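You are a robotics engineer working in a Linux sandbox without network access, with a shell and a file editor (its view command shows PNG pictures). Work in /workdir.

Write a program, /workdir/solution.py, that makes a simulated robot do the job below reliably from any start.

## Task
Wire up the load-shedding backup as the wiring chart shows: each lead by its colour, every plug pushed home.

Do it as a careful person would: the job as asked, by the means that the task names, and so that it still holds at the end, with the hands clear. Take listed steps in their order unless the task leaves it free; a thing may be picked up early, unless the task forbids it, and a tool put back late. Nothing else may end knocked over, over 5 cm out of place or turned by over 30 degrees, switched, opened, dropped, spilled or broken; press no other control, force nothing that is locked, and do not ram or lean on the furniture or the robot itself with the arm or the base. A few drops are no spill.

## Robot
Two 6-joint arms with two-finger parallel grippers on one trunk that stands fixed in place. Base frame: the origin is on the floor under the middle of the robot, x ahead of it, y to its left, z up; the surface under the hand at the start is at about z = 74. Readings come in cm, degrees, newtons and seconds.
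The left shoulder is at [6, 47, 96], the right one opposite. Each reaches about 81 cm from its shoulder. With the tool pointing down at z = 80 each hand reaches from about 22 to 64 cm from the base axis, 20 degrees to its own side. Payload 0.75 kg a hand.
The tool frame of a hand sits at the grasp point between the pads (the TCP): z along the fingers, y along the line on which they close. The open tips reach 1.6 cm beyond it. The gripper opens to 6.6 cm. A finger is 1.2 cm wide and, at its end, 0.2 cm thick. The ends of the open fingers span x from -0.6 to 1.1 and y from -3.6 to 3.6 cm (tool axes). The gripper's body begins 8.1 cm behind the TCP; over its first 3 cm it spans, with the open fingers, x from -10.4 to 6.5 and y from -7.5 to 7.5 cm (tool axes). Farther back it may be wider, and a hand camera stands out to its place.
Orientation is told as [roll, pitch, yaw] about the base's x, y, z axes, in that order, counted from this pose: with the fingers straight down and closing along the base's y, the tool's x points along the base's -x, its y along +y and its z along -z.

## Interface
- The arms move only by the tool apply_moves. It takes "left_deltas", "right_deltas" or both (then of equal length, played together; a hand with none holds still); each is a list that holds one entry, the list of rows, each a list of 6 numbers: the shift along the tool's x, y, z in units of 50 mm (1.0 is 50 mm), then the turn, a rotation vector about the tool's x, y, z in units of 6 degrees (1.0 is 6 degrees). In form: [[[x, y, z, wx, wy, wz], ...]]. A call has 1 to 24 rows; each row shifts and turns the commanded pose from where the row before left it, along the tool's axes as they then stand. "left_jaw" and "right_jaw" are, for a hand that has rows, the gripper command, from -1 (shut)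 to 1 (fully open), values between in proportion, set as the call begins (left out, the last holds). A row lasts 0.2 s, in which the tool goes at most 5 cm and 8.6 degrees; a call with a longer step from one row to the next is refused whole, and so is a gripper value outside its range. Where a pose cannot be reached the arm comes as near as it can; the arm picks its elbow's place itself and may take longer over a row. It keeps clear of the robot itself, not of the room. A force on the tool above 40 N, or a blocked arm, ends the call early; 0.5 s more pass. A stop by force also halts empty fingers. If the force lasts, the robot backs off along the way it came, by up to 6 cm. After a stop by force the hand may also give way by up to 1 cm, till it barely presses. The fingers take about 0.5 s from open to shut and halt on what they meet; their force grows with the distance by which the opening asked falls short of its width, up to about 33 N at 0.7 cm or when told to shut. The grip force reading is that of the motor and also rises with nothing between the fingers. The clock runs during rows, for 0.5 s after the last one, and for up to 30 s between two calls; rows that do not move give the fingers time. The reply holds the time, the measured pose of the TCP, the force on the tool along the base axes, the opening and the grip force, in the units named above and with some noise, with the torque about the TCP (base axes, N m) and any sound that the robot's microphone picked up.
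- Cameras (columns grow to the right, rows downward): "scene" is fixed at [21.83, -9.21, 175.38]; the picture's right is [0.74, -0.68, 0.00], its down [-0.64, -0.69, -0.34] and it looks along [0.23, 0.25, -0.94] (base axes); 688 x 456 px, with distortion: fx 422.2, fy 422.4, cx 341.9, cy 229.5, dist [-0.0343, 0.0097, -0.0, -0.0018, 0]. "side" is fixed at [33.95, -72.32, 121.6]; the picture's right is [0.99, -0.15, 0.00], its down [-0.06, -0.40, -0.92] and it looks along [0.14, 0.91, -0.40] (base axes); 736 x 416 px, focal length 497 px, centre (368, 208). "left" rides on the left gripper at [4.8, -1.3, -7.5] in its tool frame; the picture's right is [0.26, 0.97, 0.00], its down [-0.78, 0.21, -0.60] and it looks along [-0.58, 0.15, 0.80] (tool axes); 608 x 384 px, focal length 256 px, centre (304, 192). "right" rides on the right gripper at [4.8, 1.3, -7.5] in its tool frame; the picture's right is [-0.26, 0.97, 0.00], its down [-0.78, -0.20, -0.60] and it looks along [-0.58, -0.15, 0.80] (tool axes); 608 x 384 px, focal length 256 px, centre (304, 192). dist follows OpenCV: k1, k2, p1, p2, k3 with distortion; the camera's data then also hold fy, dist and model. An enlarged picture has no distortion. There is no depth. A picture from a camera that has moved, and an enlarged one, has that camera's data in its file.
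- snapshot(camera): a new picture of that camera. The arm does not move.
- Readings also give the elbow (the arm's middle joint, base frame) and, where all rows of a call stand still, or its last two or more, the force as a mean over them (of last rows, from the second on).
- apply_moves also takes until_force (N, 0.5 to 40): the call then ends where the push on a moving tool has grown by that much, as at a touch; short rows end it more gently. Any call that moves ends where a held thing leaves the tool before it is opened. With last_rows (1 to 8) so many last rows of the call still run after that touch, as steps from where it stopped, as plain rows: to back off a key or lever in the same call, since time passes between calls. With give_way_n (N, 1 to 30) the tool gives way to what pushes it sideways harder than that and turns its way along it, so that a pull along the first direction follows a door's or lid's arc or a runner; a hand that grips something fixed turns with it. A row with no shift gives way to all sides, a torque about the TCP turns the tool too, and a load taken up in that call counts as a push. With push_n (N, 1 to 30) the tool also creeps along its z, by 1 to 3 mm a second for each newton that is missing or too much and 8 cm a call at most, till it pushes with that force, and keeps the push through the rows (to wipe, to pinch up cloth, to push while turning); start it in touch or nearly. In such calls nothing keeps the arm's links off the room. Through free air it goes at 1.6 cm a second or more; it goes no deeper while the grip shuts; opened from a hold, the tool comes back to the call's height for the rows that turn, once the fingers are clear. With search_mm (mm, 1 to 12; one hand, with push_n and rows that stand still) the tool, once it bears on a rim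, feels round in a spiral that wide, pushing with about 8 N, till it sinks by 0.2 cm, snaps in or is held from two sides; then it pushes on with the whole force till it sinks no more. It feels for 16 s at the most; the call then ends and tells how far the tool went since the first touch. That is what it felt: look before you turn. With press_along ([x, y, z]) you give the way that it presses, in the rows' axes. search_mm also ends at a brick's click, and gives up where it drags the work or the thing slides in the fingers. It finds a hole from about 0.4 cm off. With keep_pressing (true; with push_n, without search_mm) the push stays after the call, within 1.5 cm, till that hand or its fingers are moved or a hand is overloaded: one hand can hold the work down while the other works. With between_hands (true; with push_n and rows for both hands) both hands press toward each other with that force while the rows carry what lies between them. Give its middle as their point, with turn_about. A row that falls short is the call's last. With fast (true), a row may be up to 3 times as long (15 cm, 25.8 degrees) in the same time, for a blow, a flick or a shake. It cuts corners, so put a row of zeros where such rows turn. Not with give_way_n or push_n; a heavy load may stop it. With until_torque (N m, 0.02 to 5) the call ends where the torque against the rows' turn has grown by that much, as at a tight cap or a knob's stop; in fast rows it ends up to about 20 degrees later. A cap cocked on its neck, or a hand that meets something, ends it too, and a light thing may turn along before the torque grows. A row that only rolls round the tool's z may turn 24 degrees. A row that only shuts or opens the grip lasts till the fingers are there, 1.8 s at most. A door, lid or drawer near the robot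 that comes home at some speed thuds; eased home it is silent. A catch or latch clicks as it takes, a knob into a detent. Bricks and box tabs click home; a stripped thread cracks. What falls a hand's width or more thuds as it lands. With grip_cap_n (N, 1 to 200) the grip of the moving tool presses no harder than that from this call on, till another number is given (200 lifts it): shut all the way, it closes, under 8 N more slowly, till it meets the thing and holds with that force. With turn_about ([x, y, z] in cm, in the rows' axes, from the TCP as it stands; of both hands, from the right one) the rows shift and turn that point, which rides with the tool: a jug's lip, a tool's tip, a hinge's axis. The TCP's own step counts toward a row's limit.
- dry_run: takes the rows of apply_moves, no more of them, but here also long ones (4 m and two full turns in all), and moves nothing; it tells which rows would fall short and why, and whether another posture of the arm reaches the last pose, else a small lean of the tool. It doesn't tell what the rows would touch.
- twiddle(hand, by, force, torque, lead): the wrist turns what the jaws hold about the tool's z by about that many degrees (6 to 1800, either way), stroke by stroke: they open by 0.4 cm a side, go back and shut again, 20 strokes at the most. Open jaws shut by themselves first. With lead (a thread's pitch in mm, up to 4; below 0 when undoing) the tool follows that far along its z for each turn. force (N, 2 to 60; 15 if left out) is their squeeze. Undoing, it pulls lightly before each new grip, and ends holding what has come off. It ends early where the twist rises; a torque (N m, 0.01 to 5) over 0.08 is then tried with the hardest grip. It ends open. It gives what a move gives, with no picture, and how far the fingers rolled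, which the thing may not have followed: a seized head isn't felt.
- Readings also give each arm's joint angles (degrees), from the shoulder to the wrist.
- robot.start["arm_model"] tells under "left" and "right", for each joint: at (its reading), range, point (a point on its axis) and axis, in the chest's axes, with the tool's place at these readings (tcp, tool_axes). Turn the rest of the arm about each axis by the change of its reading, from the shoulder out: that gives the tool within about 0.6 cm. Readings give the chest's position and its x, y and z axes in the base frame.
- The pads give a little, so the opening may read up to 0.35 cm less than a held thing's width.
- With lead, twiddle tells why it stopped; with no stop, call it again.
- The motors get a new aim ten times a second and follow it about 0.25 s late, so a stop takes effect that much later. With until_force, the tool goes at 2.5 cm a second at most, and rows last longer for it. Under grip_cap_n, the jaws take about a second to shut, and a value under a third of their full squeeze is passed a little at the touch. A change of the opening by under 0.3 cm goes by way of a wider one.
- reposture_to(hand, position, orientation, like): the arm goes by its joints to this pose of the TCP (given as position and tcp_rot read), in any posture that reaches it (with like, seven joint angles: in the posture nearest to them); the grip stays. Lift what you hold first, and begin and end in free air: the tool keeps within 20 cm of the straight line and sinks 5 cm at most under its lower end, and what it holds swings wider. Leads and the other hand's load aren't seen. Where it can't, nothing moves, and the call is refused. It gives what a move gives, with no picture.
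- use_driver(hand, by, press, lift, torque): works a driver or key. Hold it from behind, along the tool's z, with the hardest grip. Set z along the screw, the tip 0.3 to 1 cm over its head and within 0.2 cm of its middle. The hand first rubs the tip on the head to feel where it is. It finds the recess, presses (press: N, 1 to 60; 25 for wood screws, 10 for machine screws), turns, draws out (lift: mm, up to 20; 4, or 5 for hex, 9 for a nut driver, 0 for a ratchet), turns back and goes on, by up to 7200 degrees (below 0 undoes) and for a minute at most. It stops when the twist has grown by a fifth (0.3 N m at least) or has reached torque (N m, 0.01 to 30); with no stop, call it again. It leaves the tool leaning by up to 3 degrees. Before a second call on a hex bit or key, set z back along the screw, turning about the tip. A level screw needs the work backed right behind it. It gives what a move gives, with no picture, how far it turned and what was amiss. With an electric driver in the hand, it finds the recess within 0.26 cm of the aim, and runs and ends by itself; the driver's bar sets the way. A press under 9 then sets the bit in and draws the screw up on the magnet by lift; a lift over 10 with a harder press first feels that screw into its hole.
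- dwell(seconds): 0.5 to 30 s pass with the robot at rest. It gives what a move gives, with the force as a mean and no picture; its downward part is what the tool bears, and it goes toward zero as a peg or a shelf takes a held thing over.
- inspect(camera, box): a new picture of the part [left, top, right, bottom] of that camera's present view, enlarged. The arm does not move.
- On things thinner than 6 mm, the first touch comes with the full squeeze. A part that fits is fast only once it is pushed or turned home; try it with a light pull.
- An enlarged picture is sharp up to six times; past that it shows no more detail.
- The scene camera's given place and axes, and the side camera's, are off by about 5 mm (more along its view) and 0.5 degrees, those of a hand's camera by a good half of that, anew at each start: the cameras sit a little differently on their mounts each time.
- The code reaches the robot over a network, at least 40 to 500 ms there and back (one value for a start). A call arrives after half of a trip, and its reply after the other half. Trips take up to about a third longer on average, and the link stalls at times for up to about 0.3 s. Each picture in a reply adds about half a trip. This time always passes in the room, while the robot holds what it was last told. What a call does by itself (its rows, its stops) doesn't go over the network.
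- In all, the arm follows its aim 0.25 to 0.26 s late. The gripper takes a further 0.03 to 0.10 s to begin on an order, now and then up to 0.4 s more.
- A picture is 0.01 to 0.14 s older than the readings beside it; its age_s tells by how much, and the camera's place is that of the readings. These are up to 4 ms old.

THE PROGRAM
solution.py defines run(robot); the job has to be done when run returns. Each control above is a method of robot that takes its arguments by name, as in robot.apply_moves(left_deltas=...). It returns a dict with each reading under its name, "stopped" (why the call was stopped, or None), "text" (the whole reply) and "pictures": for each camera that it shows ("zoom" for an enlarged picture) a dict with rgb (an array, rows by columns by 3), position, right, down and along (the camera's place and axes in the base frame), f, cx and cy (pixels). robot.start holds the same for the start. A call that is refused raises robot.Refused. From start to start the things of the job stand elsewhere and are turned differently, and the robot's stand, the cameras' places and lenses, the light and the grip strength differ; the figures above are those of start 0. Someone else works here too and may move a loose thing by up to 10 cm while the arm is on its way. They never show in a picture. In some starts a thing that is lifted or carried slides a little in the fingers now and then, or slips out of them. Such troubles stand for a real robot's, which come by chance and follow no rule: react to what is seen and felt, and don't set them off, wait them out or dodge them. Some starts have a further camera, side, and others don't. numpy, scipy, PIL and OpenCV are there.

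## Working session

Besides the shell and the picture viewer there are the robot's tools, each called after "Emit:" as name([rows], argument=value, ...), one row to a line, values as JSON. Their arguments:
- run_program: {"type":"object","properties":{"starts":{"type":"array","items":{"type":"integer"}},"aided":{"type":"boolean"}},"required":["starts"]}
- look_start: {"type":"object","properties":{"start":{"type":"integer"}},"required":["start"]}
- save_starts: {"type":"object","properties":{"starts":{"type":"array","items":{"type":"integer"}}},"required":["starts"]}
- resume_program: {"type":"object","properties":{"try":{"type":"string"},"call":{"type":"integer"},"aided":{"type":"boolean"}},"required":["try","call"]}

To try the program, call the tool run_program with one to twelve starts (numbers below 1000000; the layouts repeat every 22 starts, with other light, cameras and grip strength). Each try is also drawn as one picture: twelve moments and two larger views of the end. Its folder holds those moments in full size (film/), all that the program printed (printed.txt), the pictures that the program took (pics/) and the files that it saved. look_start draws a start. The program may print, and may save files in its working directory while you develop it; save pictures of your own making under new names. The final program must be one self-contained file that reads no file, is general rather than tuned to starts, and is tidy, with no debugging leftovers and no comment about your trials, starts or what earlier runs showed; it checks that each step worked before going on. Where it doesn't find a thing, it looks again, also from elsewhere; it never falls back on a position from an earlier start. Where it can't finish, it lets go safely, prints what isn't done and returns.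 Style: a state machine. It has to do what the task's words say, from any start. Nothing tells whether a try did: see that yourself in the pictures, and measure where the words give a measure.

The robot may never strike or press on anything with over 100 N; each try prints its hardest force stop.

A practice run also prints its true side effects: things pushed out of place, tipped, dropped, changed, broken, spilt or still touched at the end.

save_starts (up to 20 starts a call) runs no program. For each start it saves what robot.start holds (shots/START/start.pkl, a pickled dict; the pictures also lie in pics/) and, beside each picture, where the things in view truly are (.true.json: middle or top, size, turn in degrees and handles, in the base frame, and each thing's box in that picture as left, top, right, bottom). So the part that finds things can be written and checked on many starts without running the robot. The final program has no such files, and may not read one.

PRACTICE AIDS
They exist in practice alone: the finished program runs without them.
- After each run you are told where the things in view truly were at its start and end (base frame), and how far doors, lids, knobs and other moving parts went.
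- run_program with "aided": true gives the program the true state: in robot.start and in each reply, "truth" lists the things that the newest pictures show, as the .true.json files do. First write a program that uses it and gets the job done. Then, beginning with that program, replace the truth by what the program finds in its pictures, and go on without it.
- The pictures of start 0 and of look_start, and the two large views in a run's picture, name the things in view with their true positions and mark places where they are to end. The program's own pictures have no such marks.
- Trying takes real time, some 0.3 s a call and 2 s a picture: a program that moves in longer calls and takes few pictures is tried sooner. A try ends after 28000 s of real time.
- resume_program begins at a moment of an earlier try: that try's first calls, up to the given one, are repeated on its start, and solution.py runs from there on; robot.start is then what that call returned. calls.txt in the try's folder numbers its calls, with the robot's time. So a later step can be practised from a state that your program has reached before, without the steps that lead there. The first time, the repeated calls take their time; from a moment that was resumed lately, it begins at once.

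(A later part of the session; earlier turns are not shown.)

```bash
cd /workdir && cat src/g_job.py
```

```text
# ---------------------------------------------------------------------------- the job

TRAVEL_Z, OVERLOOK_Z = 12.0, 42.0
PATIENCE = 22       # troubles with one lead before it is left undone


def seat(socket):
    """The pose of a plug that is home in the socket."""
    return Pose(np.eye(3), [0, SOCKETS[socket][0], SOCKET_HEIGHT])


def shape_for(socket):
    return SHAPES[SOCKETS[socket][1]]


def fits(plug, socket):
    return plug.shape.kind == SOCKETS[socket][1]


def span_of(colour):
    """The y of a lead's left socket and of its right one."""
    return np.array([SOCKETS[socket][0] for socket in WIRING[colour]])


def side_of(colour):
    """1 for the lead that belongs at the row's left end, -1 for the one at its right end, else 0."""
    return int(span_of(colour).mean() / 25)


def remoteness(place, wish):
    """How far a place on the table is from the one wished for, ten degrees counting as a centimetre."""
    return np.linalg.norm(place.p - wish.p) + 0.1 * abs(place.heading - wish.heading)


@dataclass
class Errand:
    """One trip of one plug: to its socket, or only to a better place on the table."""
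    plug: Sighting
    socket: str
    aside: float = None     # if it is only being cleared out of the way: the y where it should lie
    spots: list = None      # if it is taken by the cord: where that may be pinched, the best first
    place: Pose = None      # where the plug is to be laid down, if not going to its socket
    arm: Arm = None
    pitch: float = 0.0
    held: Pose = None       # the plug in the hand's frame
    goal: Pose = None       # the plug when it is home
    pushes: int = 0
    doubted: bool = False   # whether the last push was anything but a straight one that snapped
    given_up: bool = False

    @property
    def shape(self):
        return self.plug.shape

    @property
    def colour(self):
        return self.plug.colour

    @property
    def behind(self):
        """How much of the lead hangs in front of the fingers."""
        return self.spots[0].behind if self.spots else 0.0

    @property
    def start(self):
        """Where the plug lies; if taken by the cord, where it would lie were the cord straight."""
        if not self.spots:
            return self.plug.level
        spot = self.spots[0].frame.p * [1, 1, 0]
        x, y, _ = self.plug.middle - spot
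        R = turn(np.arctan2(y, x) * UP)
        return Pose(R, spot + R @ [self.behind, 0, self.shape.height / 2])

    def grasp(self, pitch):
        """The hand's pose in the plug's frame."""
        if not self.spots:
            return self.shape.grasp(pitch)
        heading = self.spots[0].frame.heading
        heading += 180 * (abs(heading) > 100) - self.start.heading
        return Pose(euler(0, 0, heading), [-self.behind, 0, 0]) @ self.shape.grasp(pitch, -0.5)

    def holds(self):
        """Whether the fingers stand as far apart as what they should hold is wide."""
        if self.spots:
            return 0.1 < self.arm.width < 0.6
        return self.spans(self.shape)

    def spans(self, shape):
        return abs(self.arm.width + PAD_GIVE - shape.width) < 0.14

    def hand_for(self, gap):
        """The hand's pose that puts the held plug's nose so far in front of its socket."""
        return self.goal.shifted(-(gap + self.shape.nose) * AHEAD) @ self.held.inverse()


class Job:
    """The state machine. Each state does one step, checks it and returns the next state."""

    def __init__(self, robot):
        self.robot = robot
        self.fronts = Fronts()
        self.arms = [Arm(robot, side) for side in ("left", "right")]
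        self.active = self.arms[0]
        self.errand = None
        self.loose = {colour: [] for colour in WIRING}
        self.home = set()
        self.regripped = set()                      # sockets whose plug has had a second push
        self.hidden = set()                         # leads with a plug that a full search did not find
        self.troubles = dict.fromkeys(WIRING, 0)    # all the effort spent on each lead in vain
        self.failures = dict.fromkeys(WIRING, 0)    # its setbacks since it was last moved
        self.lean = 50                              # how the next plug on its edge is to be rolled over
        self.row_found = self.checked = False

    # ---- what is known

    def empty_sockets(self, colour):
        return [socket for socket in WIRING[colour] if socket not in self.home]

    def taken_sockets(self, colour):
        return [socket for socket in WIRING[colour] if socket in self.home]

    def popped(self):
        """Whether a plug has been heard to come out since the row was last checked."""
        return any("pop" in arm.sounds for arm in self.arms)

    def open_leads(self):
        return [colour for colour in WIRING
                if self.empty_sockets(colour) and self.troubles[colour] < PATIENCE]

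    def missing(self):
        """The leads that have a plug yet to be looked for."""
        return [colour for colour in self.open_leads()
                if len(self.loose[colour]) < len(self.empty_sockets(colour)) and colour not in self.hidden]

    def sight(self, scene, colour):
        """The loose plugs of a colour in a picture; they replace what was known of them."""
        view, sockets = scene.view, self.empty_sockets(colour)
        seated = [view.project(seat(socket)([-1.4, 0, 0])) for socket in self.taken_sockets(colour)]
        seen = [plug for plug in scene.plugs(colour, sorted({SOCKETS[socket][1] for socket in sockets}))
                if all(np.linalg.norm(view.project(plug.middle) - pixel)
                       > 1.5 * view.f / np.linalg.norm(plug.middle - view.pose.p) for pixel in seated)]
        older = [old for old in self.loose[colour] if not scene.vacated(old)
                 and all(np.linalg.norm(old.middle - new.middle) > 2.5 for new in seen)]
        self.loose[colour] = (seen + older)[:len(sockets)]
        return seen[:len(sockets)]

    def forget(self, plug):
        self.loose[plug.colour] = [other for other in self.loose[plug.colour] if other is not plug]

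    def stir(self):
        """Note that any loose lead may have moved."""
        for plugs in self.loose.values():
            for plug in plugs:
                plug.scene = None

    def take_bearings(self, arm, view):
        """Correct the arm's readings by the fronts in a picture; False if too little of them shows."""
        for reaches in ((0.8, 0.4, 0.2), (2.5, 1.0, 0.4, 0.2)):
            camera, spread, agreeing = self.fronts.fit(view, view.pose, *arm.expected_camera(), reaches)
            if agreeing >= 7:
                arm.correct(camera, spread)
                view.pose = camera
                return True
        return False

    # ---- plans

    def obstacles(self):
        """The devices and the plugs that stand out of them, as boxes."""
        return np.array(FURNITURE + [seat(socket)([[-4.4, -1, -0.8], [0, 1, 0.8]]) for socket in self.home])

    def tethered(self, point):
        """The nearest point to which the hand can bring the lead without tugging at its other plug."""
        errand = self.errand
        for socket in self.taken_sockets(errand.colour):
            anchor = seat(socket)(errand.shape.tail)
            slack = CORD_LENGTH - 6 - max(errand.behind + errand.shape.tail[0], 0)
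            point = anchor + (point - anchor) * min(slack / np.linalg.norm(point - anchor), 1)
        return point

    def easiest_seat(self, arm, grasp):
        """How easily, and in what pose, the hand gets the plug home; a round one rolls to spare the arm."""
        errand, obstacles = self.errand, self.obstacles()
        cost, seats = 0.2 if self.troubles[errand.colour] < 2 else 0.05, []
        for roll in range(0, 33, 8) if errand.shape.kind == "barrel" else [0]:
            pose = Pose(euler(-roll * arm.outward, 0, 0), seat(errand.socket).p)
            seats.append((min(arm.room(pose @ grasp, obstacles), 18) - cost * roll, pose))
        return max(seats, key=lambda pair: pair[0])

    def best_way(self, grasps, poses, liked, then_home=False):
        """The arm and the pitch that hold a plug at each of the poses most easily, or None."""
        obstacles, ways = self.obstacles(), []
        for arm in self.arms:
            for pitch, grasp in grasps.items():
                room = 18
                for pose in poses:
                    room = min(room, arm.room(pose @ grasp, obstacles)) if room > 2 else room
                if then_home and room > 2:
                    room = min(room, self.easiest_seat(arm, grasp)[0])
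                if room > 2:
                    ways.append((min(room, 7) + 0.04 * room - 0.12 * abs(pitch - liked), arm, pitch))
        return max(ways, key=lambda way: way[0])[1:] if ways else None

    def way_home(self, *poses):
        grasps = {pitch: shape_for(self.errand.socket).grasp(pitch) for pitch in range(-44, -15, 4)}
        return self.best_way(grasps, poses, -28, then_home=True)

    def way_to(self, errand, *places):
        grasps = {pitch: errand.grasp(pitch) for pitch in range(0, -41, -8)}
        return self.best_way(grasps, (errand.start, *places), -12)

    def tolerance(self):
        """The area of other cords that may lie where the fingers come down: more as the troubles grow."""
        return 0.05 + 0.1 * max(self.troubles[self.errand.colour] - 6, 0)

    def pinch_spots(self, least):
        """Where, at least so far behind the plug, its cord lies free and within reach; the best first."""
        plug = self.errand.plug
        liked = (8, 13, 6, 17)[self.failures[plug.colour] % 4]
        rated = [(plug.scene.clutter(plug.colour, spot), spot)
                 for spot in plug.cord[::2] if spot.behind > least]
        rated.sort(key=lambda pair: pair[0] + 0.02 * abs(pair[1].behind - liked))
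        return [spot for clutter, spot in rated
                if clutter < self.tolerance() and self.way_to(replace(self.errand, spots=[spot]))]

    def sprung(self, place):
        """How a plug that is laid down so may come to rest, as its cord draws it back and into line."""
        errand = self.errand
        ends = [seat(socket) for socket in self.taken_sockets(errand.colour)]
        ends += [plug.pose for plug in self.loose[errand.colour] if plug is not errand.plug] + [place]
        away = unit((place.p - ends[0]([-17, 0, 0])) * [1, 1, 0])
        heading = place.heading + 0.6 * wrap(np.degrees(np.arctan2(away[1], away[0])) - place.heading)
        return errand.shape.lying(place(errand.shape.middle) - away, heading)

    def restful(self, place):
        """Whether the plug can be laid down so: with the fingers over the table and the cord at ease."""
        errand = self.errand
        hand, bow = place([-max(errand.behind, 3), 0, 0]), [-11, 0, 0]
        return (hand[0] > 2 - TABLE_DEPTH and max(abs(hand[1]), abs(place.p[1])) < TABLE_SIDE - 2
                and abs(wrap(self.sprung(place).heading - place.heading)) < 48
                and np.allclose(self.tethered(hand), hand)
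                and all(np.linalg.norm(place(bow) - seat(socket)(bow)) < CORD_LENGTH - 18
                        for socket in self.taken_sockets(errand.colour)))

    def places(self, xs, ys):
        """The restful poses of the plug with its middle on a grid."""
        spots = grid(xs, ys, (0, -25, 25, -50, 50, -85, 85))
        return list(filter(self.restful, (self.errand.shape.lying(spot, spot[2]) for spot in spots)))

    def first_usable(self, places):
        """The first place within reach, of those that most surely lead on to the plug's socket."""
        best, record = None, -1
        for place in places:
            rest = self.sprung(place)
            worth = len(list(takewhile(self.way_home, (place, rest, rest.shifted(-1.5 * AHEAD)))))
            if worth > record and self.way_to(self.errand, place):
                best, record = place, worth
            if record == 3:
                break
        return best

    def pairs(self, colour):
        """The lead's loose plugs with their sockets, matched so that it is not crossed over itself.

        If the lead needs both arms, the socket nearer to the robot's middle comes first: that leaves
        slack to pass the other plug across. Else the pair whose move drags the other plug less does.
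        A pair that keeps failing gives up its turn.
        """
        plugs = sorted(self.loose[colour], key=lambda plug: -plug.middle[1])
        sockets, (left, right) = self.empty_sockets(colour), span_of(colour)
        if len(plugs) == 1:
            return [(plugs[0], max(sockets, key=lambda socket: fits(plugs[0], socket)))]
        if not any(map(fits, plugs, sockets)):
            plugs.reverse()
        middle, (first, second) = self.active.offset[1], (plug.middle[1] for plug in plugs)
        right_first = abs(first - right - 22) < abs(left - second - 22)
        if right < middle < left:
            right_first = second >= left or (right < first and middle - right < left - middle)
        return list(zip(plugs, sockets))[::-1 if right_first != self.failures[colour] // 3 % 2 else 1]

    def lead_rank(self, colour):
        """A lead that is begun is finished first; the others go from the middle of the row outward."""
        return self.troubles[colour] // 5, len(self.empty_sockets(colour)), abs(span_of(colour).mean())

    def clearing(self, colour):
        """The errand that takes a plug of an outer lead beyond the inner ones, which would cover it."""
        side, inner = side_of(colour), [other for other in self.open_leads() if not side_of(other)]
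        if not (side and inner) or len(self.loose[colour]) < 2 or self.troubles[colour] >= 5:
            return None
        taken = [y for other in inner for y in span_of(other)]
        taken += [plug.pose([x, 0, 0])[1] for other in inner for plug in self.loose[other] for x in (0, -12)]
        free = min(max(side * y for y in taken) + 6, TABLE_SIDE - 13)
        pairs = sorted(self.pairs(colour), key=lambda pair: -side * pair[0].middle[1])
        outer, other = (side * plug.middle[1] for plug, _ in pairs)
        if outer < free:
            return Errand(*pairs[0], aside=side * (free + 9))
        return Errand(*pairs[1], aside=side * max(free - 1, outer - 9)) if other < free - 5 else None

    @staticmethod
    def caught(plug):
        """How far behind the plug its half of the cord last runs under another lead; or 0."""
        return max((behind for behind, _ in plug.under if behind < CORD_LENGTH / 2 + 4), default=0)

    # ---- moves that several states share

    def use(self, arm):
        """Make this the working arm, with the other one out of its way."""
        if self.active is not arm:
            self.park(self.active)
        self.active = arm

    def arm_near(self, y):
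        return max(self.arms, key=lambda arm: (y - arm.offset[1]) * arm.outward)

    def rise(self, arm):
        """Up to travelling height, clear of the devices."""
        here = arm.pose
< truncated lines 320-541 >
...se
        else:
            self.loose[old.colour] = known
        if scene.tangle(errand.plug) > self.tolerance() + 0.1:
            return self.unthread
        if plug is None:
            raise Setback(f"the {old.colour} plug is not seen clearly from near by")
        room = errand.arm.room(errand.start @ errand.grasp(errand.pitch), self.obstacles())
        if not fits(plug, errand.socket):
            errand.socket = next(other for other in WIRING[old.colour] if other != errand.socket)
        elif room > 1 and (plug.shape.on_edge or not old.shape.on_edge):
            return self.pick
        errand.place = None
        return self.plan if self.troubles[old.colour] < PATIENCE else self.choose

    def locate_cord(self):
        """See the spot on the cord from near by, and that no other cord comes between the fingers."""
        errand = self.errand
        old = errand.spots[0]
        scene = self.look_along(old.frame.p)
        spot = scene.cord_near(errand.colour, old)
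        if spot is None:
            raise Setback(f"the {errand.colour} cord is not where it was seen")
        if scene.clutter(errand.colour, spot) > self.tolerance() + 0.05:
            errand.spots = [other for other in errand.spots if abs(other.behind - old.behind) > 2]
            return self.stage
        errand.spots[0] = spot
        hands = [pose @ errand.grasp(errand.pitch) for pose in (errand.start, errand.place)]
        if min(errand.arm.room(hand, self.obstacles()) for hand in hands) <= 0:
            raise Setback(f"the hand does not reach the {errand.colour} cord as it lies")
        return self.pinch

    def pick(self):
        """Slide the fingers down beside the plug, looking once more on the way; feel how wide it is."""
        errand = self.errand
        arm, shape, lying, grasp = errand.arm, errand.shape, errand.start, errand.grasp(errand.pitch)
        self.reach_for(arm, lying @ grasp, SHAPES[shape.kind].width + CLEARANCE, [1.9])
        slides = np.diag([0.5, 0.5, 0, 0, 0.3, 0])[[4, 0, 1]]
        seen, support = self.close_up(lying, 2.5).best_fit(lying, spread_of([0.5, 0.5, 0.25], [3, 3, 8]),
                                                           [*slides, *-slides[1:]])
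        if support < 0.6:
            raise Setback(f"the {errand.colour} plug no longer lies where it was seen")
        R = euler(0, 0, seen.heading)
        lying = Pose(R, seen(shape.middle) - R @ shape.middle)
        arm.glide(drawn_back(lying @ grasp, 0, 0.7))
        arm.glide(lying @ grasp)
        errand.held = Pose(grasp.inverse().R, (arm.pose.inverse() @ lying).p * [1, 0, 1])
        arm.shut()
        errand.plug.shape = SHAPES[shape.kind]
        return self.topple if shape.kind in ON_EDGE and errand.spans(ON_EDGE[shape.kind]) else self.carry

    def pinch(self):
        """Pinch the cord gently, with the fingertips on the table; after a failure, a little lower."""
        errand = self.errand
        grasp, lower = errand.grasp(errand.pitch), 0.35 * (self.failures[errand.colour] % 2)
        self.reach_for(errand.arm, errand.start @ grasp, 1.8, [1.9, 0.7, -0.2 - lower])
        errand.held = grasp.inverse()
        errand.arm.shut(10)
        return self.carry

    # ---- the states: with a plug in the hand

    def topple(self):
        """Roll a plug that stands on its edge past its tipping point, each time the other way; let go."""
        errand = self.errand
        arm, here = errand.arm, errand.arm.pose
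        tips = grid([TIP_FRONT, TIP_BACK], np.array([-1, 1]) * (arm.width / 2 + 0.5), TIP_REACH)
        lowest, hands = np.vstack([tips, errand.held(ON_EDGE[errand.shape.kind].body)]), []
        self.lean = -self.lean
        for lean in (self.lean, -self.lean):
            hand = Pose(euler(lean, 0, heading_of(here)) @ FINGERS_DOWN, here.p)
            hands.append(hand.shifted((0.1 - hand(lowest)[:, 2].min()) * UP))
        hand = next((hand for hand in hands if arm.room(hand, self.obstacles()) > 2), None)
        if hand is None:
            raise Setback(f"there is no room to lay the {errand.colour} plug flat")
        arm.go(here.shifted(2.5 * UP), hand.shifted(3.5 * UP), hand.shifted(2 * UP), pace=1.0)
        arm.glide(hand.shifted(1 * UP))
        arm.glide(hand)
        arm.let_go()
        errand.held = None
        self.stir()
        self.troubles[errand.colour] += 0.5
        return self.study

    def carry(self):
        """Draw the plug out, lift it and bring it over the other leads to its socket or its new place."""
        errand = self.errand
        arm, here = errand.arm, errand.arm.pose
        if not errand.holds():
            raise Setback(f"the fingers shut to {arm.width} cm, not on the {errand.colour} lead")
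        self.forget(errand.plug)
        self.hidden.discard(errand.colour)
        self.stir()
        height = max(TRAVEL_Z, errand.behind + 5)
        if errand.place:
            point = errand.place([-4.5 if errand.spots else -2, 0, 0])
            heading = heading_of(errand.place @ errand.held.inverse())
        else:
            point, heading = [-8.5, 0.9 * seat(errand.socket).p[1]], 0
        out = drawn_back(here, 0 if errand.spots else 2.2, 0).shifted(0.6 * UP)
        up = drawn_back(out, 0, 3.5)
        arm.go(here.shifted(0.6 * UP), out, up,
               arm.upright(self.tethered(np.array([min(up.p[0], -8), up.p[1], height])), heading_of(here)),
               arm.upright(self.tethered(np.array([*point[:2], height])), heading),
               pace=1.0 if errand.spots else 2.0)
        if not errand.holds():
            raise Setback(f"the {errand.colour} lead slipped out of the fingers")
        return self.put_down if errand.place else self.align

    def put_down(self):
        """Lay the held plug on the table, with the cord trailing behind it, and let go."""
        errand = self.errand
        arm, goal = errand.arm, errand.place @ errand.held.inverse()
        if errand.spots:
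            trailing = goal.shifted(errand.behind * (0.65 * UP + 0.35 * errand.place.R[:, 0]))
            arm.go(arm.upright(self.tethered(trailing.p), heading_of(goal)), goal.shifted(2.5 * UP), pace=1.0)
            arm.glide(goal.shifted(1.0 * UP))
        else:
            arm.go(goal.shifted(2.5 * UP), pace=1.0)
            arm.glide(goal.shifted(0.2 * UP))
        arm.let_go()
        errand.held = None
        errand.plug = Sighting(errand.colour, errand.shape, errand.place)
        self.loose[errand.colour].insert(0, errand.plug)
        self.troubles[errand.colour] += 0.5
        self.failures[errand.colour] = 0
        return self.study

    def measure_hold(self):
        """Find how the plug sits in the fingers; False if the picture does not show it."""
        errand = self.errand
        arm, shape = errand.arm, errand.shape
        outline = self.close_up(arm.pose @ errand.held, 3)
        if not errand.holds():
            raise Setback(f"the {errand.colour} plug is no longer between the fingers")
        expected = arm.pose @ errand.held
        slides = np.diag([0.5, 0, 0.35, 0, 0.25, 0])[[0, 2, 4]]
        pose, support = outline.best_fit(expected, spread_of([0.3, 0.04, 0.2], [0.7, 6, 0.7], expected.R),
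                                         [*slides, *-slides])
        if support < 0.57:
            return False
        errand.held = arm.pose.inverse() @ pose
        hand = errand.hand_for(-shape.nose)
        if hand([TIP_FRONT, 0, TIP_REACH])[0] > -0.15 or not 0.2 < hand.R[0, 2] < 0.8 or arm.spare(hand) < 0:
            raise Setback(f"the {errand.colour} plug has slid in the fingers")
        return True

    def depth(self):
        """How far the held plug's nose is past the socket's mouth."""
        errand = self.errand
        return (errand.arm.pose @ errand.held)([errand.shape.nose, 0, 0])[0]

    def bottomed(self):
        return self.depth() > self.errand.shape.nose - 0.1

    def align(self):
        """Take bearings from above the socket, then bring the nose up to the hole in a few legs."""
        errand = self.errand
        arm = errand.arm
        errand.goal = self.easiest_seat(arm, errand.held.inverse())[1]
        for x, share, z in ((-6.0, 0.9, 11.0), (-8.0, 0.78, 13.0)):
            poses = [tool_at([x, share * errand.goal.p[1], z], pitch) for pitch in (-34, -30, -26, -22, -40)]
            arm.go(arm.within_reach(*poses), pace=2.0)
            if self.take_bearings(arm, arm.look()):
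                break
        else:
            raise Setback(f"the front of {errand.socket} is not seen")
        arm.go(errand.hand_for(4.4).shifted(3.0 * UP), errand.hand_for(4.6), errand.hand_for(3.6), pace=1.5)
        seen = self.measure_hold()
        arm.glide(errand.hand_for(2.4))
        arm.glide(errand.hand_for(1.3))
        self.take_bearings(arm, arm.look())
        if not (self.measure_hold() or seen):
            raise Setback(f"the {errand.colour} plug does not sit in the fingers as it should")
        for gap in (0.7, 0.4, 0.15):
            arm.glide(errand.hand_for(gap))
        return self.push

    def push(self):
        """Push the plug in till it snaps home; harder only if it is seen to be in the hole."""
        errand = self.errand
        arm, before = errand.arm, errand.arm.pose
        errand.pushes += 1
        snapped = arm.press(20, 4 + 2 * errand.pushes)
        aside = np.linalg.norm((arm.pose.p - before.p)[1:])
        errand.doubted, on_course = aside > 0.5 or not snapped, aside < 1.5
        if snapped:
            return self.release
        if on_course and self.measure_hold() and self.depth() > 0.25:
            if self.bottomed() or arm.press(30, 2) or self.bottomed():
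                return self.release
        arm.go(arm.pose.shifted(-2.5 * AHEAD), errand.hand_for(3.5).shifted(2 * UP), pace=0.8)
        if errand.pushes == 3 or not on_course:
            raise Setback(f"the {errand.colour} plug does not go into {errand.socket}")
        arm.unwind()
        return self.align

    def release(self):
        """Let go, draw back and see that the plug stays home."""
        errand = self.errand
        arm = errand.arm
        arm.let_go()
        errand.held = None
        self.home.add(errand.socket)
        self.checked = False
        arm.go(drawn_back(arm.pose, 0, 3.5), pace=1.2)
        self.watch(arm, seat(errand.socket).p[1])
        return self.judge(arm, errand.socket, errand.doubted) or self.choose

    # ---- the states: checking and mending

    def judge(self, arm, socket, doubted=False):
        """Note whether the socket's plug is home; returns the state that mends it if it is only loose."""
        colour, gap = COLOUR_OF[socket], self.gap_at(arm, socket)
        most = 0.3 if socket in self.regripped and not self.popped() else 0.2
        if gap is None or gap > most:
            self.watch(arm, 0.85 * seat(socket).p[1] + 2 * arm.outward)
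            gap = min({gap, self.gap_at(arm, socket)} - {None}, default=0)
        if gap <= most and (socket in self.regripped or not doubted):
            self.failures[colour] = 0
            return None
        print(f"The {colour} plug is not surely home in {socket}.")
        self.home.discard(socket)
        self.troubles[colour] += 1
        self.stir()
        if gap == np.inf or self.troubles[colour] >= PATIENCE:
            return None
        self.errand = Errand(Sighting(colour, shape_for(socket), seat(socket).shifted(-gap * AHEAD)), socket)
        return self.regrip

    def regrip(self):
        """Take hold again of a plug that hangs in its socket."""
        errand = self.errand
        self.regripped.add(errand.socket)
        way = self.way_home()
        if not way:
            raise Setback(f"no hand reaches {errand.socket}")
        errand.arm, errand.pitch = arm, pitch = way
        errand.goal = self.easiest_seat(arm, errand.grasp(pitch))[1]
        hand = Pose(errand.goal.R, errand.plug.pose.p) @ errand.grasp(pitch)
        self.watch(arm, hand.p[1])
        self.reach_for(arm, hand, errand.shape.width + CLEARANCE, [1.9, 0.7, 0])
        errand.held = errand.grasp(pitch).inverse()
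        arm.shut()
        if not errand.holds():
            raise Setback(f"the fingers shut to {arm.width} cm, not on the {errand.colour} plug")
        return self.push

    def check(self):
        """Look along the row at every plug that should be home."""
        for name, device in DEVICES.items():
            sockets = [socket for socket in SOCKETS if socket in self.home and socket.startswith(name)]
            arm = self.arm_near(device.y)
            if sockets:
                self.watch(arm, device.y)
            for socket in sockets:
                mend = self.judge(arm, socket)
                if mend:
                    return mend
        for arm in self.arms:
            arm.sounds.clear()
        self.checked = not self.open_leads()
        return self.choose

    def recover(self):
        """After a setback: lay what the hand holds back on the table, rise and choose afresh."""
        errand, arm = self.errand, self.active
        self.stir()
        if errand:
            self.troubles[errand.colour] += 1
            self.failures[errand.colour] += 1
        if errand and errand.held:
            if not errand.given_up and arm.pose.p[2] > 3 and arm.width > 0.12:
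                errand.given_up = True
                self.lay_back(arm, errand)
            errand.held = None
            arm.let_go()
        self.rise(arm)
        return self.choose if self.row_found else self.find_row

    def lay_back(self, arm, errand):
        """Lower the held lead to just over where it was taken up, but clear of the devices."""
        here, there = arm.pose, errand.start @ errand.grasp(errand.pitch)
        point = self.tethered(np.array([min(there.p[0], -8), there.p[1], TIP_REACH + 1.4]))
        back = here.shifted([min(-8 - here.p[0], 0), 0, 1])
        over = arm.upright([*point[:2], max(back.p[2], 8)], heading_of(there))
        arm.go(back, over, arm.upright(point, heading_of(there)), pace=1.0)

    def finish(self):
        """Hands clear of everything."""
        self.park(self.active)
        return None

    def work(self):
        """Run the states to their end; after too many setbacks, only get the hands clear."""
        state, setbacks = self.find_row, 0
        while state and setbacks < 60:
            try:
                state = state()
            except (Setback, self.robot.Refused, ValueError, cv2.error) as setback:
                print(f"Setback: {setback}.")
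                setbacks += 1
                state = self.recover
            except GiveUp as reason:
                print(f"Cannot go on: {reason}.")
                state = self.finish
            if setbacks >= 50 and state in (self.choose, self.find_row):
                state = self.finish
        for colour in WIRING:
            for socket in self.empty_sockets(colour):
                print(f"Not done: the {colour} lead is not plugged into {socket}.")
```

```bash
cd /workdir && sed -n 315,545p src/g_job.py
```

```text
        return max(self.arms, key=lambda arm: (y - arm.offset[1]) * arm.outward)

    def rise(self, arm):
        """Up to travelling height, clear of the devices."""
        here = arm.pose
        if here.p[2] < TRAVEL_Z - 2:
            lifted = drawn_back(here, 0, max(6.0 - here.p[2], 0)).shifted(2 * UP)
            arm.go(lifted, arm.upright([min(lifted.p[0], -7), lifted.p[1], TRAVEL_Z]))
        arm.unwind()

    def park(self, arm):
        self.rise(arm)
        arm.go(tool_at([31, 36 * arm.outward, TABLE_Z + 24] + arm.offset, -8))

    def view_from(self, arm, pose, at=None, zoom=1.0):
        """Bring the open hand to a pose high over the table and take a picture."""
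        self.use(arm)
        self.rise(arm)
        arm.go(arm.within_reach(pose), opening=6.6)
        view = arm.look(at, zoom)
        self.take_bearings(arm, view)
        return view

    def overlook(self, y):
        """The table about this y from above, out of two pictures, as the fingers hide much of each."""
        arm = self.arm_near(y)
        self.use(arm)
        self.rise(arm)
        aside = np.clip((y - arm.offset[1]) * arm.outward, 11, 38) * arm.outward
        eye = np.array([3 - TABLE_DEPTH, aside + arm.offset[1], OVERLOOK_Z])
        lean = Pose(turn(np.arctan2(y - eye[1], OVERLOOK_Z) * AHEAD), np.zeros(3))
        views, hidden = [], []
        for pitch in (6, -12):
            hand = lean @ tool_at(np.zeros(3), pitch, -14 * arm.outward)
            arm.go(hand.shifted(eye - hand(arm.eye.p)), opening=6.6)
            views.append(arm.look([eye[0] + OVERLOOK_Z * np.tan(np.radians(8 - pitch)), y, 0], 2))
            hidden.append(arm.fingers(views[-1]))
        scene = Scene(from_above(views, hidden, y))
        arm.table_tint = scene.table
        return scene

    def take_stock(self, y):
        """Bring the loose plugs about this y up to date, with the course of their cords."""
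        scene = self.overlook(y)
        for colour in self.open_leads():
            self.sight(scene, colour)
            for plug in self.loose[colour]:
                if abs(plug.middle[1] - y) < 20:
                    scene.trace(plug)
                    plug.scene = scene if abs(plug.pose([-6, 0, 0])[1] - y) < 10 else None

    def gap_at(self, arm, socket):
        """How far the socket's plug stands off its front: infinite if it has none, None if unclear."""
        shape, home = shape_for(socket), seat(socket)
        scene = Scene(arm.look(home(shape.middle), 4), arm.table_tint)
        if self.fronts.shows_hole(scene.view, socket):
            return np.inf
        outline = Outline(scene.view, shape, scene.others(COLOUR_OF[socket], "white"))
        pose, support = outline.best_fit(home, spread_of([0.4, 0.07, 0.07], [3, 2, 2]),
                                         np.outer([-0.5, -1.0], np.eye(6)[0]))
        return -pose.p[0] if support > 0.7 else None

    def close_up(self, pose, zoom):
        """An enlarged picture of the errand's plug, which is at this pose by the fingers, ready to fit."""
        errand = self.errand
        view = errand.arm.look(pose(errand.shape.middle), zoom)
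        others = Scene(view, errand.arm.table_tint).others(errand.colour, "white")
        return Outline(view, errand.shape, errand.arm.near_finger(view) | others)

    def watch(self, arm, y):
        """Bring the hand to where it sees the fronts about this y and the plugs in them."""
        self.view_from(arm, tool_at([-7, y, 13], -28))

    def reach_for(self, arm, hand, opening, distances):
        """Come down along the fingers toward a pose, slowly from the given distances on."""
        arm.go(drawn_back(hand, 0, 5.0), opening=opening)
        arm.go(drawn_back(hand, 0, 3.6), pace=0.5)
        for distance in distances:
            arm.glide(drawn_back(hand, 0, distance))

    # ---- the states: finding things

    def find_row(self):
        """Each arm learns where its camera sits on the hand and where the row of devices is."""
        for arm in self.arms:
            arm.go(tool_at([-24, 34 * arm.outward, 24], 0), opening=6.6)
        for arm in self.arms:
            eyes = []
            for y in (34, 29, 39, 24, 44):
                arm.go(tool_at([-24, y * arm.outward, 24], 0))
                view = arm.look(arm.pose([TIP_BACK, 0, TIP_REACH]), 2.2)
                eye = camera_on_hand(view, arm.mount, arm.width)
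                if eye and any(np.linalg.norm(eye.p - other.p) < 0.1 for other in eyes):
                    arm.eye = eye
                    break
                eyes += [eye] if eye else []
            else:
                raise GiveUp(f"the {arm.side} camera does not show the fingertips")
        for arm in self.arms:
            self.use(arm)
            for x, y, pitch in ((-21, 20, -45), (-27, 14, -48), (-18, 28, -40), (-27, 30, -55)):
                arm.go(tool_at([x, y * arm.outward, 18], pitch))
                view = arm.look()
                view.pose, _, agreeing = self.fronts.search(view)
                if agreeing >= 25 and self.take_bearings(arm, view):
                    break
            else:
                raise GiveUp(f"the {arm.side} camera does not show the row of devices")
        self.row_found = True
        return self.survey

    def survey(self):
        """Look over the table, from above and then from nearer by, till every loose plug is seen."""
        near = self.errand.plug.middle[1] if self.errand else -40
        for ys, close in (((-28, 0, 28), False), ((-48, -15, 15, 48), False), (range(-48, 49, 16), True)):
            for y in sorted(ys, key=lambda y: abs(y - near)):
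                if not self.missing():
                    return self.choose
                if not close:
                    self.take_stock(y)
                    continue
                arm = self.arm_near(y)
                scene = Scene(self.view_from(arm, tool_at([-15, y, 18], -26, -14 * arm.outward)))
                for colour in self.missing():
                    self.sight(scene, colour)
        return self.search_sockets

    def search_sockets(self):
        """A plug that is not on the table may have stayed in its socket."""
        for colour in self.missing():
            for socket in self.empty_sockets(colour):
                y = seat(socket).p[1]
                arm = self.arm_near(y)
                self.watch(arm, y)
                if self.gap_at(arm, socket) not in (None, np.inf):
                    self.home.add(socket)
                    return self.judge(arm, socket) or self.choose
            print(f"A {colour} plug is nowhere to be seen.")
            self.hidden.add(colour)
            self.troubles[colour] += 1 if self.loose[colour] else 5
        return self.choose

    def choose(self):
        """Decide what comes next."""
        if self.popped() or not (self.open_leads() or self.checked):
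            return self.check
        if not self.open_leads():
            return self.finish
        in_sight = [colour for colour in self.open_leads() if self.loose[colour]]
        if not in_sight:
            self.hidden.clear()
        if self.missing():
            return self.survey
        colour = min(in_sight, key=self.lead_rank)
        clearings = map(self.clearing, WIRING) if len(self.empty_sockets(colour)) == 2 else ()
        self.errand = next(filter(None, clearings), Errand(*self.pairs(colour)[0]))
        return self.plan if self.errand.plug.scene else self.study

    def study(self):
        """See from above how the chosen plug and its cord lie now."""
        self.take_stock(self.errand.plug.pose([-6, 0, 0])[1])
        self.troubles[self.errand.colour] += 0.1
        return self.choose

    # ---- the states: getting hold of a plug

    def plan(self):
        """Take the plug straight to its socket if its cord is free and one hand can do it."""
        errand = self.errand
        caught = self.caught(errand.plug)
        if self.failures[errand.colour] % 3 == 2 or (
                caught and self.troubles[errand.colour] < 8 and self.pinch_spots(caught + 1.5)):
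            return self.unthread
        way = errand.aside is None and not errand.shape.on_edge and self.way_home(errand.start)
        if not way:
            return self.stage if self.way_to(errand) else self.unthread
        errand.arm, errand.pitch = way
        return self.locate

    def unthread(self):
        """Resolve to take the lead by its cord, which draws the plug out from under what hinders it."""
        errand = self.errand
        errand.spots = self.pinch_spots(max(self.caught(errand.plug) + 1.5, 4.5)) or self.pinch_spots(4.5)
        return self.stage

    def stage(self):
        """Find a clear spot on the table from which the plug can go on."""
        errand = self.errand
        if errand.spots == []:
            raise Setback(f"the {errand.colour} cord lies free nowhere within reach")
        middle, nearest = errand.plug.middle, 36 + self.active.offset[0]
        wish = errand.shape.lying(middle + np.clip(seat(errand.socket).p - middle, -6, 6) * [0, 1, 0], 0)
        if errand.aside is not None:
            wish = errand.shape.lying([-8, errand.aside], -8 * np.sign(errand.aside))
        rough = self.places(np.arange(-6.5, nearest, -3), wish.p[1] + np.arange(-60, 61, 3))
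        aim = self.first_usable(sorted(rough, key=lambda place: remoteness(place, wish)))
        if aim is None:
            raise Setback(f"there is no place to lay the {errand.colour} plug")
        scene = errand.plug.scene if abs(aim.p[1] - middle[1]) < 9 else self.overlook(aim.p[1])
        places = self.places(np.arange(-6.5, nearest, -1.5), aim.p[1] + np.arange(-14, 15)) + [aim]
        clear = scene.clearance(np.array([place(grid([0.5, -1.4, -3.5], 0, 0)) for place in places])).min(1)
        cost = [0.06 * remoteness(place, aim) for place in places] - np.minimum(clear, 3.5)
        errand.place = self.first_usable([places[k] for k in np.argsort(cost)[:200]] + [aim])
        errand.arm, errand.pitch = self.way_to(errand, errand.place)
        return self.locate_cord if errand.spots else self.locate

    def look_along(self, point):
        """A picture of the point along the line on which the fingers will come down."""
        errand = self.errand
        heading = heading_of(errand.start @ errand.grasp(errand.pitch))
        pose = errand.arm.facing(point, 22, min(errand.pitch + 25, 4), heading, 25)
        return Scene(self.view_from(errand.arm, pose, point, 1.4))

    def locate(self):
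        """See the plug from near by, and that the fingers have room beside it."""
        errand = self.errand
        old = errand.plug
        scene = self.look_along(old.middle)
        known = self.loose[old.colour]
        self.forget(old)
        plug = next(filter(old.agrees_with, self.sight(scene, old.colour)), None)
        self.troubles[old.colour] += 0.1 if plug else 0.5
        if plug:
            errand.plug = plug
            plug.cord, plug.under, plug.scene = old.cord, old.under, old.scene
        elif scene.vacated(old):
            return self.choose
        else:
            self.loose[old.colour] = known
        if scene.tangle(errand.plug) > self.tolerance() + 0.1:
            return self.unthread
```

```bash
cd /workdir && cat src/a_head.py src/f_arm.py src/z_run.py
```

```text
"""Wire up the load-shedding backup: five leads, ten plugs, each pushed home.

The hand cameras do all the measuring. The printed fronts of the devices tell where a camera
truly is, the outline of a plug tells how it lies or sits in the fingers, and the arm is steered
by the difference. Lengths are in cm, in the base frame, unless something else is said.
"""
import re
from contextlib import suppress
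from dataclasses import dataclass, replace
from itertools import takewhile

import cv2
import numpy as np
from scipy import ndimage
from scipy.spatial import cKDTree
from scipy.spatial.transform import Rotation

# ---------------------------------------------------------------------------- the things

TABLE_Z = 74.0
TABLE_DEPTH, TABLE_SIDE = 30.0, 63.0                # from the middle of the fronts to the edges
CORD_LENGTH = 41.0
FEET, SOCKET_HEIGHT, NAME_HEIGHT = 0.3, 3.8, 1.43   # over the table
BEZEL = (2.2, 1.6)
TIP_REACH, TIP_BACK, TIP_FRONT = 1.6, 0.7, -0.3     # the end of a finger, in the tool's frame

CLEARANCE = 1.1                                     # the fingers open so much wider than a plug
PAD_GIVE = 0.12                                     # and shut so much narrower than it
SPECK = np.ones((3, 3), np.uint8)

# The wiring chart: the two sockets of each lead, the one farther left first.
WIRING = {
    "white": ("LAMP USB", "BATTERY USB"),
    "blue": ("BATTERY 9 V", "FIBRE 9 V"),
    "red": ("BATTERY 12 V", "ROUTER 12 V"),
    "yellow": ("FIBRE LAN", "ROUTER WAN"),
    "green": ("ROUTER LAN", "PHONE LAN"),
}
COLOUR_OF = {socket: colour for colour, sockets in WIRING.items() for socket in sockets}


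@dataclass(frozen=True)
class Device:
    """A box in the row; y is counted along the row from the middle of the fibre box."""
    y: float
    width: float
    height: float
    grey: int
    letter_height: float
    sockets: tuple


DEVICES = {
    "LAMP": Device(37.5, 7, 5.5, 175, 1.165, (("USB", 0, "usb-c"),)),
    "BATTERY": Device(19.5, 19, 6.7, 30, 0.82,
                      (("USB", 6, "usb-a"), ("9 V", 0, "barrel"), ("12 V", -6, "barrel"))),
    "FIBRE": Device(0, 12, 6.0, 192, 1.165, (("9 V", 3, "barrel"), ("LAN", -3, "network"))),
    "ROUTER": Device(-18.5, 18, 5.8, 71, 0.9,
                     (("12 V", 6, "barrel"), ("WAN", 0, "network"), ("LAN", -6, "network"))),
    "PHONE": Device(-36, 8, 5.7, 54, 1.055, (("LAN", 0, "network"),)),
}
SOCKETS = {f"{name} {label}": (device.y + y, kind)
           for name, device in DEVICES.items() for label, y, kind in device.sockets}
# What the hand must keep out of, by opposite corners: the boxes, the bulb, the handset, the aerials.
FURNITURE = [((-0.4, -42, -9), (30, 43, 7.6)), ((0.8, 34, 0), (30, 41, 12)),
             ((4.4, -40, 0), (30, -32, 16.2)), ((7.5, -42, 0), (30, 43, 30))]
HOLES = {"usb-c": (0.96, 0.38), "usb-a": (1.31, 0.56), "barrel": (0.66, 0.66),
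         "network": (1.3, 0.91)}

# The lettering on the fronts: each sign's pitch and strokes, capitals being 69 high.
LETTERS = {
    "A": (72, "6,-10 35,75 66,-10|24,23 50,23"),
    "B": (72, "14,36 14,65 45,64 57,56 57,49 48,36 14,37 14,5 48,6 60,14 61,24 48,37"),
    "E": (67, "56,64 14,64 14,4 58,5|14,35 53,35"),
    "F": (61, "50,65 13,65 13,-9|13,32 48,32"),
    "H": (72, "13,78 13,-9|58,78 58,-9|13,36 58,36"),
    "I": (28, "13,78 13,-9"),
    "L": (61, "14,78 14,4 52,4"),
    "M": (83, "12,-9 14,80 41,6 69,80 71,-9"),
    "N": (72, "13,-9 13,73 59,-5 59,78"),
    "O": (78, "39,66 18,58 10,34 19,11 39,3 60,11 69,35 59,59 39,66"),
    "P": (67, "14,-9 14,65 46,63 56,54 56,39 44,30 14,30"),
    "R": (72, "14,-9 14,65 48,64 60,55 59,41 48,32 14,32|43,30 68,-9"),
    "S": (67, "53,58 39,67 21,66 11,53 17,42 53,31 56,17 44,4 22,6 10,15"),
    "T": (61, "6,64 55,64|31,64 31,-9"),
    "U": (72, "14,78 13,21 20,9 37,3 52,10 59,20 59,78"),
    "V": (67, "5,77 33,-5 61,77"),
    "W": (94, "4,80 25,-9 47,74 68,-9 89,80"),
    "Y": (67, "5,78 33,29 62,78|33,30 33,-9"),
    "1": (56, "12,55 31,66 31,5|12,4 48,4"),
    "2": (56, "12,55 19,64 37,66 46,51 40,38 14,15 9,4 47,4"),
    "9": (56, "47,37 30,30 18,30 9,45 16,61 34,67 45,50 45,19 35,4 21,3 13,10"),
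    " ": (28, ""),
}
KERNING = {"AT": -7, "WA": -5, "RY": -4}


class Setback(Exception):
    """A step did not work as it should."""


class GiveUp(Exception):
    """The job cannot go on."""


# ---------------------------------------------------------------------------- the arms

# Points on the half-open fingers, on the gripper's body and on the motor that stands out from it.
HAND = np.vstack([
    *(grid([TIP_FRONT - 0.17 * up, TIP_BACK + 0.23 * up], np.linspace(-1, 1, 7) * (1.6 + 0.53 * up),
           TIP_REACH - up) for up in range(7)),
    grid([-1.5, 6.5], [-7.5, 0, 7.5], -8.1), grid([-10.4, -8, -5], [-3.5, 0, 3.5], [-8.1, -11])])


def heading_of(hand):
    return wrap(hand.heading + 180)


def drawn_back(hand, level, along):
    """The hand moved back over the table, and then back along its fingers."""
    return hand.shifted(-level * euler(0, 0, heading_of(hand))[:, 0] - along * hand.R[:, 2])


class Arm:
    """One arm, steered in the row's frame.

    The readings of its joints are each off by some angle. A Kalman filter learns these errors and
    the row's place from the bearings that the camera takes; what it leaves over is the `rest`.
    """
    REST = spread_of(0.1, 0.25)

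    def __init__(self, robot, side):
        self.robot, self.side = robot, side
        self.outward = 1 if side == "left" else -1
        self.sounds, self.table_tint, self.adrift = [], None, False
        self._take(robot.start)
        self.aim = self.read
        self.offset, self.errors, self.rest = np.array([-55.0, 0.0, -TABLE_Z]), np.zeros(6), np.zeros(6)
        self.doubt = np.diag(np.r_[8, 10, 0.5, np.radians([1, 0.8, 0.8, 3, 2, 2])] ** 2)
        self.camera = View(robot.start["pictures"][side])
        self.mount = self.eye = self.read.inverse() @ self.camera.read
        self._measure_links(robot.start["arm_model"][side], robot.start["chest position"])

    def _measure_links(self, model, chest):
        shoulder, elbow, wrist = np.array(model["point"])[[1, 3, 5]]
        self.shoulder = shoulder + chest
        self.upper_arm, self.forearm, self.hand = (
            np.linalg.norm(link) for link in (elbow - shoulder, wrist - elbow, model["tcp"] - wrist))
        lean = np.degrees(np.arccos((elbow - shoulder)[2] / self.upper_arm))
        self.most_lean = lean + model["range"][1][1] - model["at"][1]

    def _take(self, reply):
        side = self.side
        self.read = Pose(euler(*reply[f"{side}_tcp_rot"]) @ FINGERS_DOWN, reply[f"{side}_position"])
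        self.angles = np.array(reply[f"{side}_joint angles"])
        self.width = reply[f"{side}_gripper_width"]
        self.reply = reply
        self._listen(reply)

    def _listen(self, reply):
        self.sounds += re.findall(r"\w+", " ".join(re.findall("heard:(.*)", reply.get("text", ""))))

    # ---- where the hand is

    def _joints(self, hand):
        """A point on each joint's axis, and the axes, for a pose of the hand in the base frame."""
        wrist = hand([0, 0, -self.hand])
        span = wrist - self.shoulder
        length, outward = np.linalg.norm(span), unit(span * [1, 1, 0])
        cosine = (self.upper_arm ** 2 + length ** 2 - self.forearm ** 2) / (2 * self.upper_arm * length)
        lean = np.arccos(span[2] / length) - np.arccos(min(cosine, 1))
        elbow = self.shoulder + self.upper_arm * (np.sin(lean) * outward + np.cos(lean) * UP)
        across, forearm, fingers = np.cross(UP, outward), unit(wrist - elbow), hand.R[:, 2]
        return (np.array([self.shoulder, self.shoulder, elbow, wrist, wrist, wrist]),
                np.array([UP, across, across, forearm, unit(np.cross(forearm, fingers)), fingers]))

    def _skewed(self, hand, errors):
        """Where the hand comes when each joint is turned by its error."""
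        points, axes = self._joints(hand)
        for point, R in zip(points[::-1], turn(axes * errors[:, None])[::-1]):
            hand = Pose(R, point - R @ point) @ hand
        return hand

    @property
    def pose(self):
        return self._skewed(self.read, self.errors).shifted(self.offset).nudged(self.rest)

    def as_read(self, pose):
        return self._skewed(pose.nudged(-self.rest).shifted(-self.offset), -self.errors)

    def _slope(self):
        """How the camera's pose changes with the row's place and with the joints' errors."""
        points, axes = self._joints(self.read)
        levers = np.cross(axes, self.read(self.eye.p) - points)
        return np.hstack([np.eye(6)[:, :3], np.hstack([levers, axes]).T])

    def expected_camera(self):
        """Where the filter puts the camera, and the covariance of that."""
        slope = self._slope()
        return self.pose.nudged(-self.rest) @ self.eye, slope @ self.doubt @ slope.T + self.REST

    def correct(self, camera, spread):
        """Take in the camera's pose and covariance as a fit gave them that began from the expected ones."""
        expected, before = self.expected_camera()
        gain = self.doubt @ self._slope().T @ np.linalg.inv(before)
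        step = gain @ camera.minus(expected)
        self.offset, self.errors, self.rest = self.offset + step[:3], self.errors + step[3:], np.zeros(6)
        self.doubt = self.doubt - gain @ (before - spread) @ gain.T
        self.rest = (camera @ self.eye.inverse()).minus(self.pose)

    def spare(self, pose):
        """The degrees that are left at this pose, to a joint's end or to the wrist's dead point."""
        hand = self.as_read(pose)
        (shoulder, _, elbow, wrist, _, _), (_, across, _, forearm, hinge, fingers) = self._joints(hand)
        if np.linalg.norm(wrist - elbow) > self.forearm + 0.01 or np.linalg.norm((wrist - shoulder)[:2]) < 14:
            return -90.0
        lean, roll, bend, spin = np.degrees(np.arccos(np.clip(
            [unit(elbow - shoulder) @ UP, across @ hinge, forearm @ fingers, hinge @ hand.R[:, 1]], -1, 1)))
        return min(self.most_lean - lean, bend - 7, 120 - bend, 100 - roll, 160 - spin)

    def room(self, pose, obstacles):
        """The same for working at this pose and drawing back from it; nil if it meets an obstacle."""
        points = pose(HAND)[:, None]
        if np.all((points > obstacles[:, 0]) & (points < obstacles[:, 1]), axis=2).any():
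            return 0.0
        return min(self.spare(pose), self.spare(drawn_back(pose, 2.2, 4.0)))

    def within_reach(self, *poses):
        """The first of these poses that is reached with ease, drawn toward the shoulder if none is."""
        inward = unit((self.shoulder + self.offset - poses[0].p) * [1, 1, 0])
        trials = [(pose.shifted(short * inward), short) for short in range(0, 13, 3) for pose in poses]
        return max(trials, key=lambda trial: min(self.spare(trial[0]), 5) - trial[1])[0]

    def upright(self, point, heading=0.0):
        """The hand at a point or as near as it reaches; steep, to keep the wrist off its dead point."""
        return self.within_reach(*(tool_at(point, pitch, heading) for pitch in range(0, -49, -8)))

    def facing(self, point, distance, pitch, heading, ahead):
        """The hand's pose whose camera sees the point so many degrees ahead of the fingers' axis."""
        hand = tool_at(np.zeros(3), pitch, heading)
        sight = hand.R @ [-np.sin(np.radians(ahead)), 0, np.cos(np.radians(ahead))]
        return hand.shifted(point - distance * sight - hand(self.eye.p))

    def _finger(self, view, side, margin):
        inner, tip = self.width / 2 - margin, TIP_REACH + margin
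        end = grid([TIP_FRONT - margin, TIP_BACK + margin], [inner, inner + 0.3 + margin], tip)
        root = grid([-1.3 - margin, 2.1 + margin], [inner, inner + 3.5 + margin], tip - 6)
        return view.silhouette(self.pose(np.vstack([end, root]) * [1, side, 1]))

    def near_finger(self, view):
        """A mask of the finger on the camera's side, which hides a part of what it holds."""
        return self._finger(view, np.sign(self.eye.p[1]), 0.04)

    def fingers(self, view):
        """A generous mask of both fingers."""
        return self._finger(view, 1, 0.2) | self._finger(view, -1, 0.2)

    def _picture(self, at, zoom):
        if at is None:
            reply = self.robot.snapshot(camera=self.side)
        else:
            whole = np.array(self.camera.rgb.shape[1::-1])
            size = whole / zoom
            corner = np.clip(self.camera.project(at, self.pose @ self.eye) - size / 2, 0, whole - size)
            reply = self.robot.inspect(camera=self.side, box=np.r_[corner, corner + size].tolist())
        self._listen(reply)
        return View(reply["pictures"][self.side if at is None else "zoom"])

    def look(self, at=None, zoom=1.0):
        """A picture from the hand's camera at rest, enlarged around a point if one is given."""
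        for _ in range(3):
            view, before = self._picture(at, zoom), self.read
            self.read = view.read @ self.mount.inverse()
            if np.linalg.norm(self.read.p - before.p) < 0.12:
                break
        view.pose = self.pose @ self.eye
        return view

    # ---- moving

    def _send(self, aims, opening=None, **options):
        """Command one row for each aim; returns why the rows were stopped, or None."""
        if opening is not None:
            options[f"{self.side}_jaw"] = float(np.clip(opening / 3.3 - 1, -1, 1))
        for first in range(0, len(aims), 24):
            route = [self.aim, *aims[first:first + 24]]
            steps = [here.inverse() @ there for here, there in zip(route, route[1:])]
            rows = [np.r_[step.p / 5, np.degrees(rotvec(step.R)) / 6].tolist() for step in steps]
            self._take(self.robot.apply_moves(**{f"{self.side}_deltas": [rows]}, **options))
            self.aim = route[-1]
            if self.reply["stopped"]:
                self.aim = self.read
                return self.reply["stopped"]
        return None

    @staticmethod
    def _count(step, pace):
        return int(max(np.linalg.norm(step[:3]) / pace, np.degrees(np.linalg.norm(step[3:])) / 6)) + 1

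    def _follow(self, aims, **options):
        stopped = self._send(aims, **options)
        if stopped:
            raise Setback(f"the {self.side} arm was {stopped}")

    def go(self, *poses, pace=3.0, **options):
        """Move through the poses, to within the play of the joints; pace is in cm a row."""
        for route in (poses, poses[-1:]):
            aims = [self.aim]
            for pose in route:
                step = self.as_read(pose).minus(aims[-1])
                count, start = self._count(step, pace), aims[-1]
                aims += [start.nudged(step * (k + 1) / count) for k in range(count)]
            self._follow(aims[1:], **options)
            miss = self.aim.minus(self.read)
            if np.linalg.norm(miss[:3]) < 4 and np.linalg.norm(miss[3:]) < np.radians(9):
                return
            self.aim, self.adrift = self.read, True
        raise Setback(f"the {self.side} arm fell short of its goal")

    def glide(self, pose):
        """Ease on in the direction of the last move, so that friction keeps the lag as it is."""
        step = self.as_read(pose).minus(self.read)
        shares = np.linspace(0, 1, self._count(step, 0.4) + 4)[1:]
        self._follow([self.aim.nudged(step * share * (2 - share)) for share in shares])

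    def shut(self, force=200):
        self._follow([self.aim] * 4, opening=0, grip_cap_n=force)

    def let_go(self):
        opening = self.width + CLEARANCE + 0.1
        if self._send([self.aim] * 3, opening=opening):
            self._follow([self.aim] * 3, opening=opening)

    def press(self, force, search):
        """Push toward the row, feeling round for a hole; True if something snapped in."""
        heard, along, before = len(self.sounds), self.pose.R.T @ AHEAD, self.read
        if not self._send([self.aim] * 3, push_n=force, press_along=along.tolist(), search_mm=search):
            self.aim, self.adrift = self.aim.shifted(self.read.p - before.p), True
        return "snap" in self.sounds[heard:]

    def unwind(self):
        """Go to the aim by the joints if the wrist has flipped or the command has gone astray."""
        waist, shoulder, _, elbow, roll, bend, _ = self.angles.tolist()
        if self.adrift or bend < 0 or abs(roll) > 110:
            self.adrift = False
            angles = Rotation.from_matrix(self.aim.R @ FINGERS_DOWN).as_euler("xyz", degrees=True)
            with suppress(self.robot.Refused):
                self._take(self.robot.reposture_to(
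                    hand=self.side, position=self.aim.p.tolist(), orientation=angles.tolist(),
                    like=[waist, shoulder, 0, elbow, 0, 45, waist]))


def run(robot):
    Job(robot).work()
```

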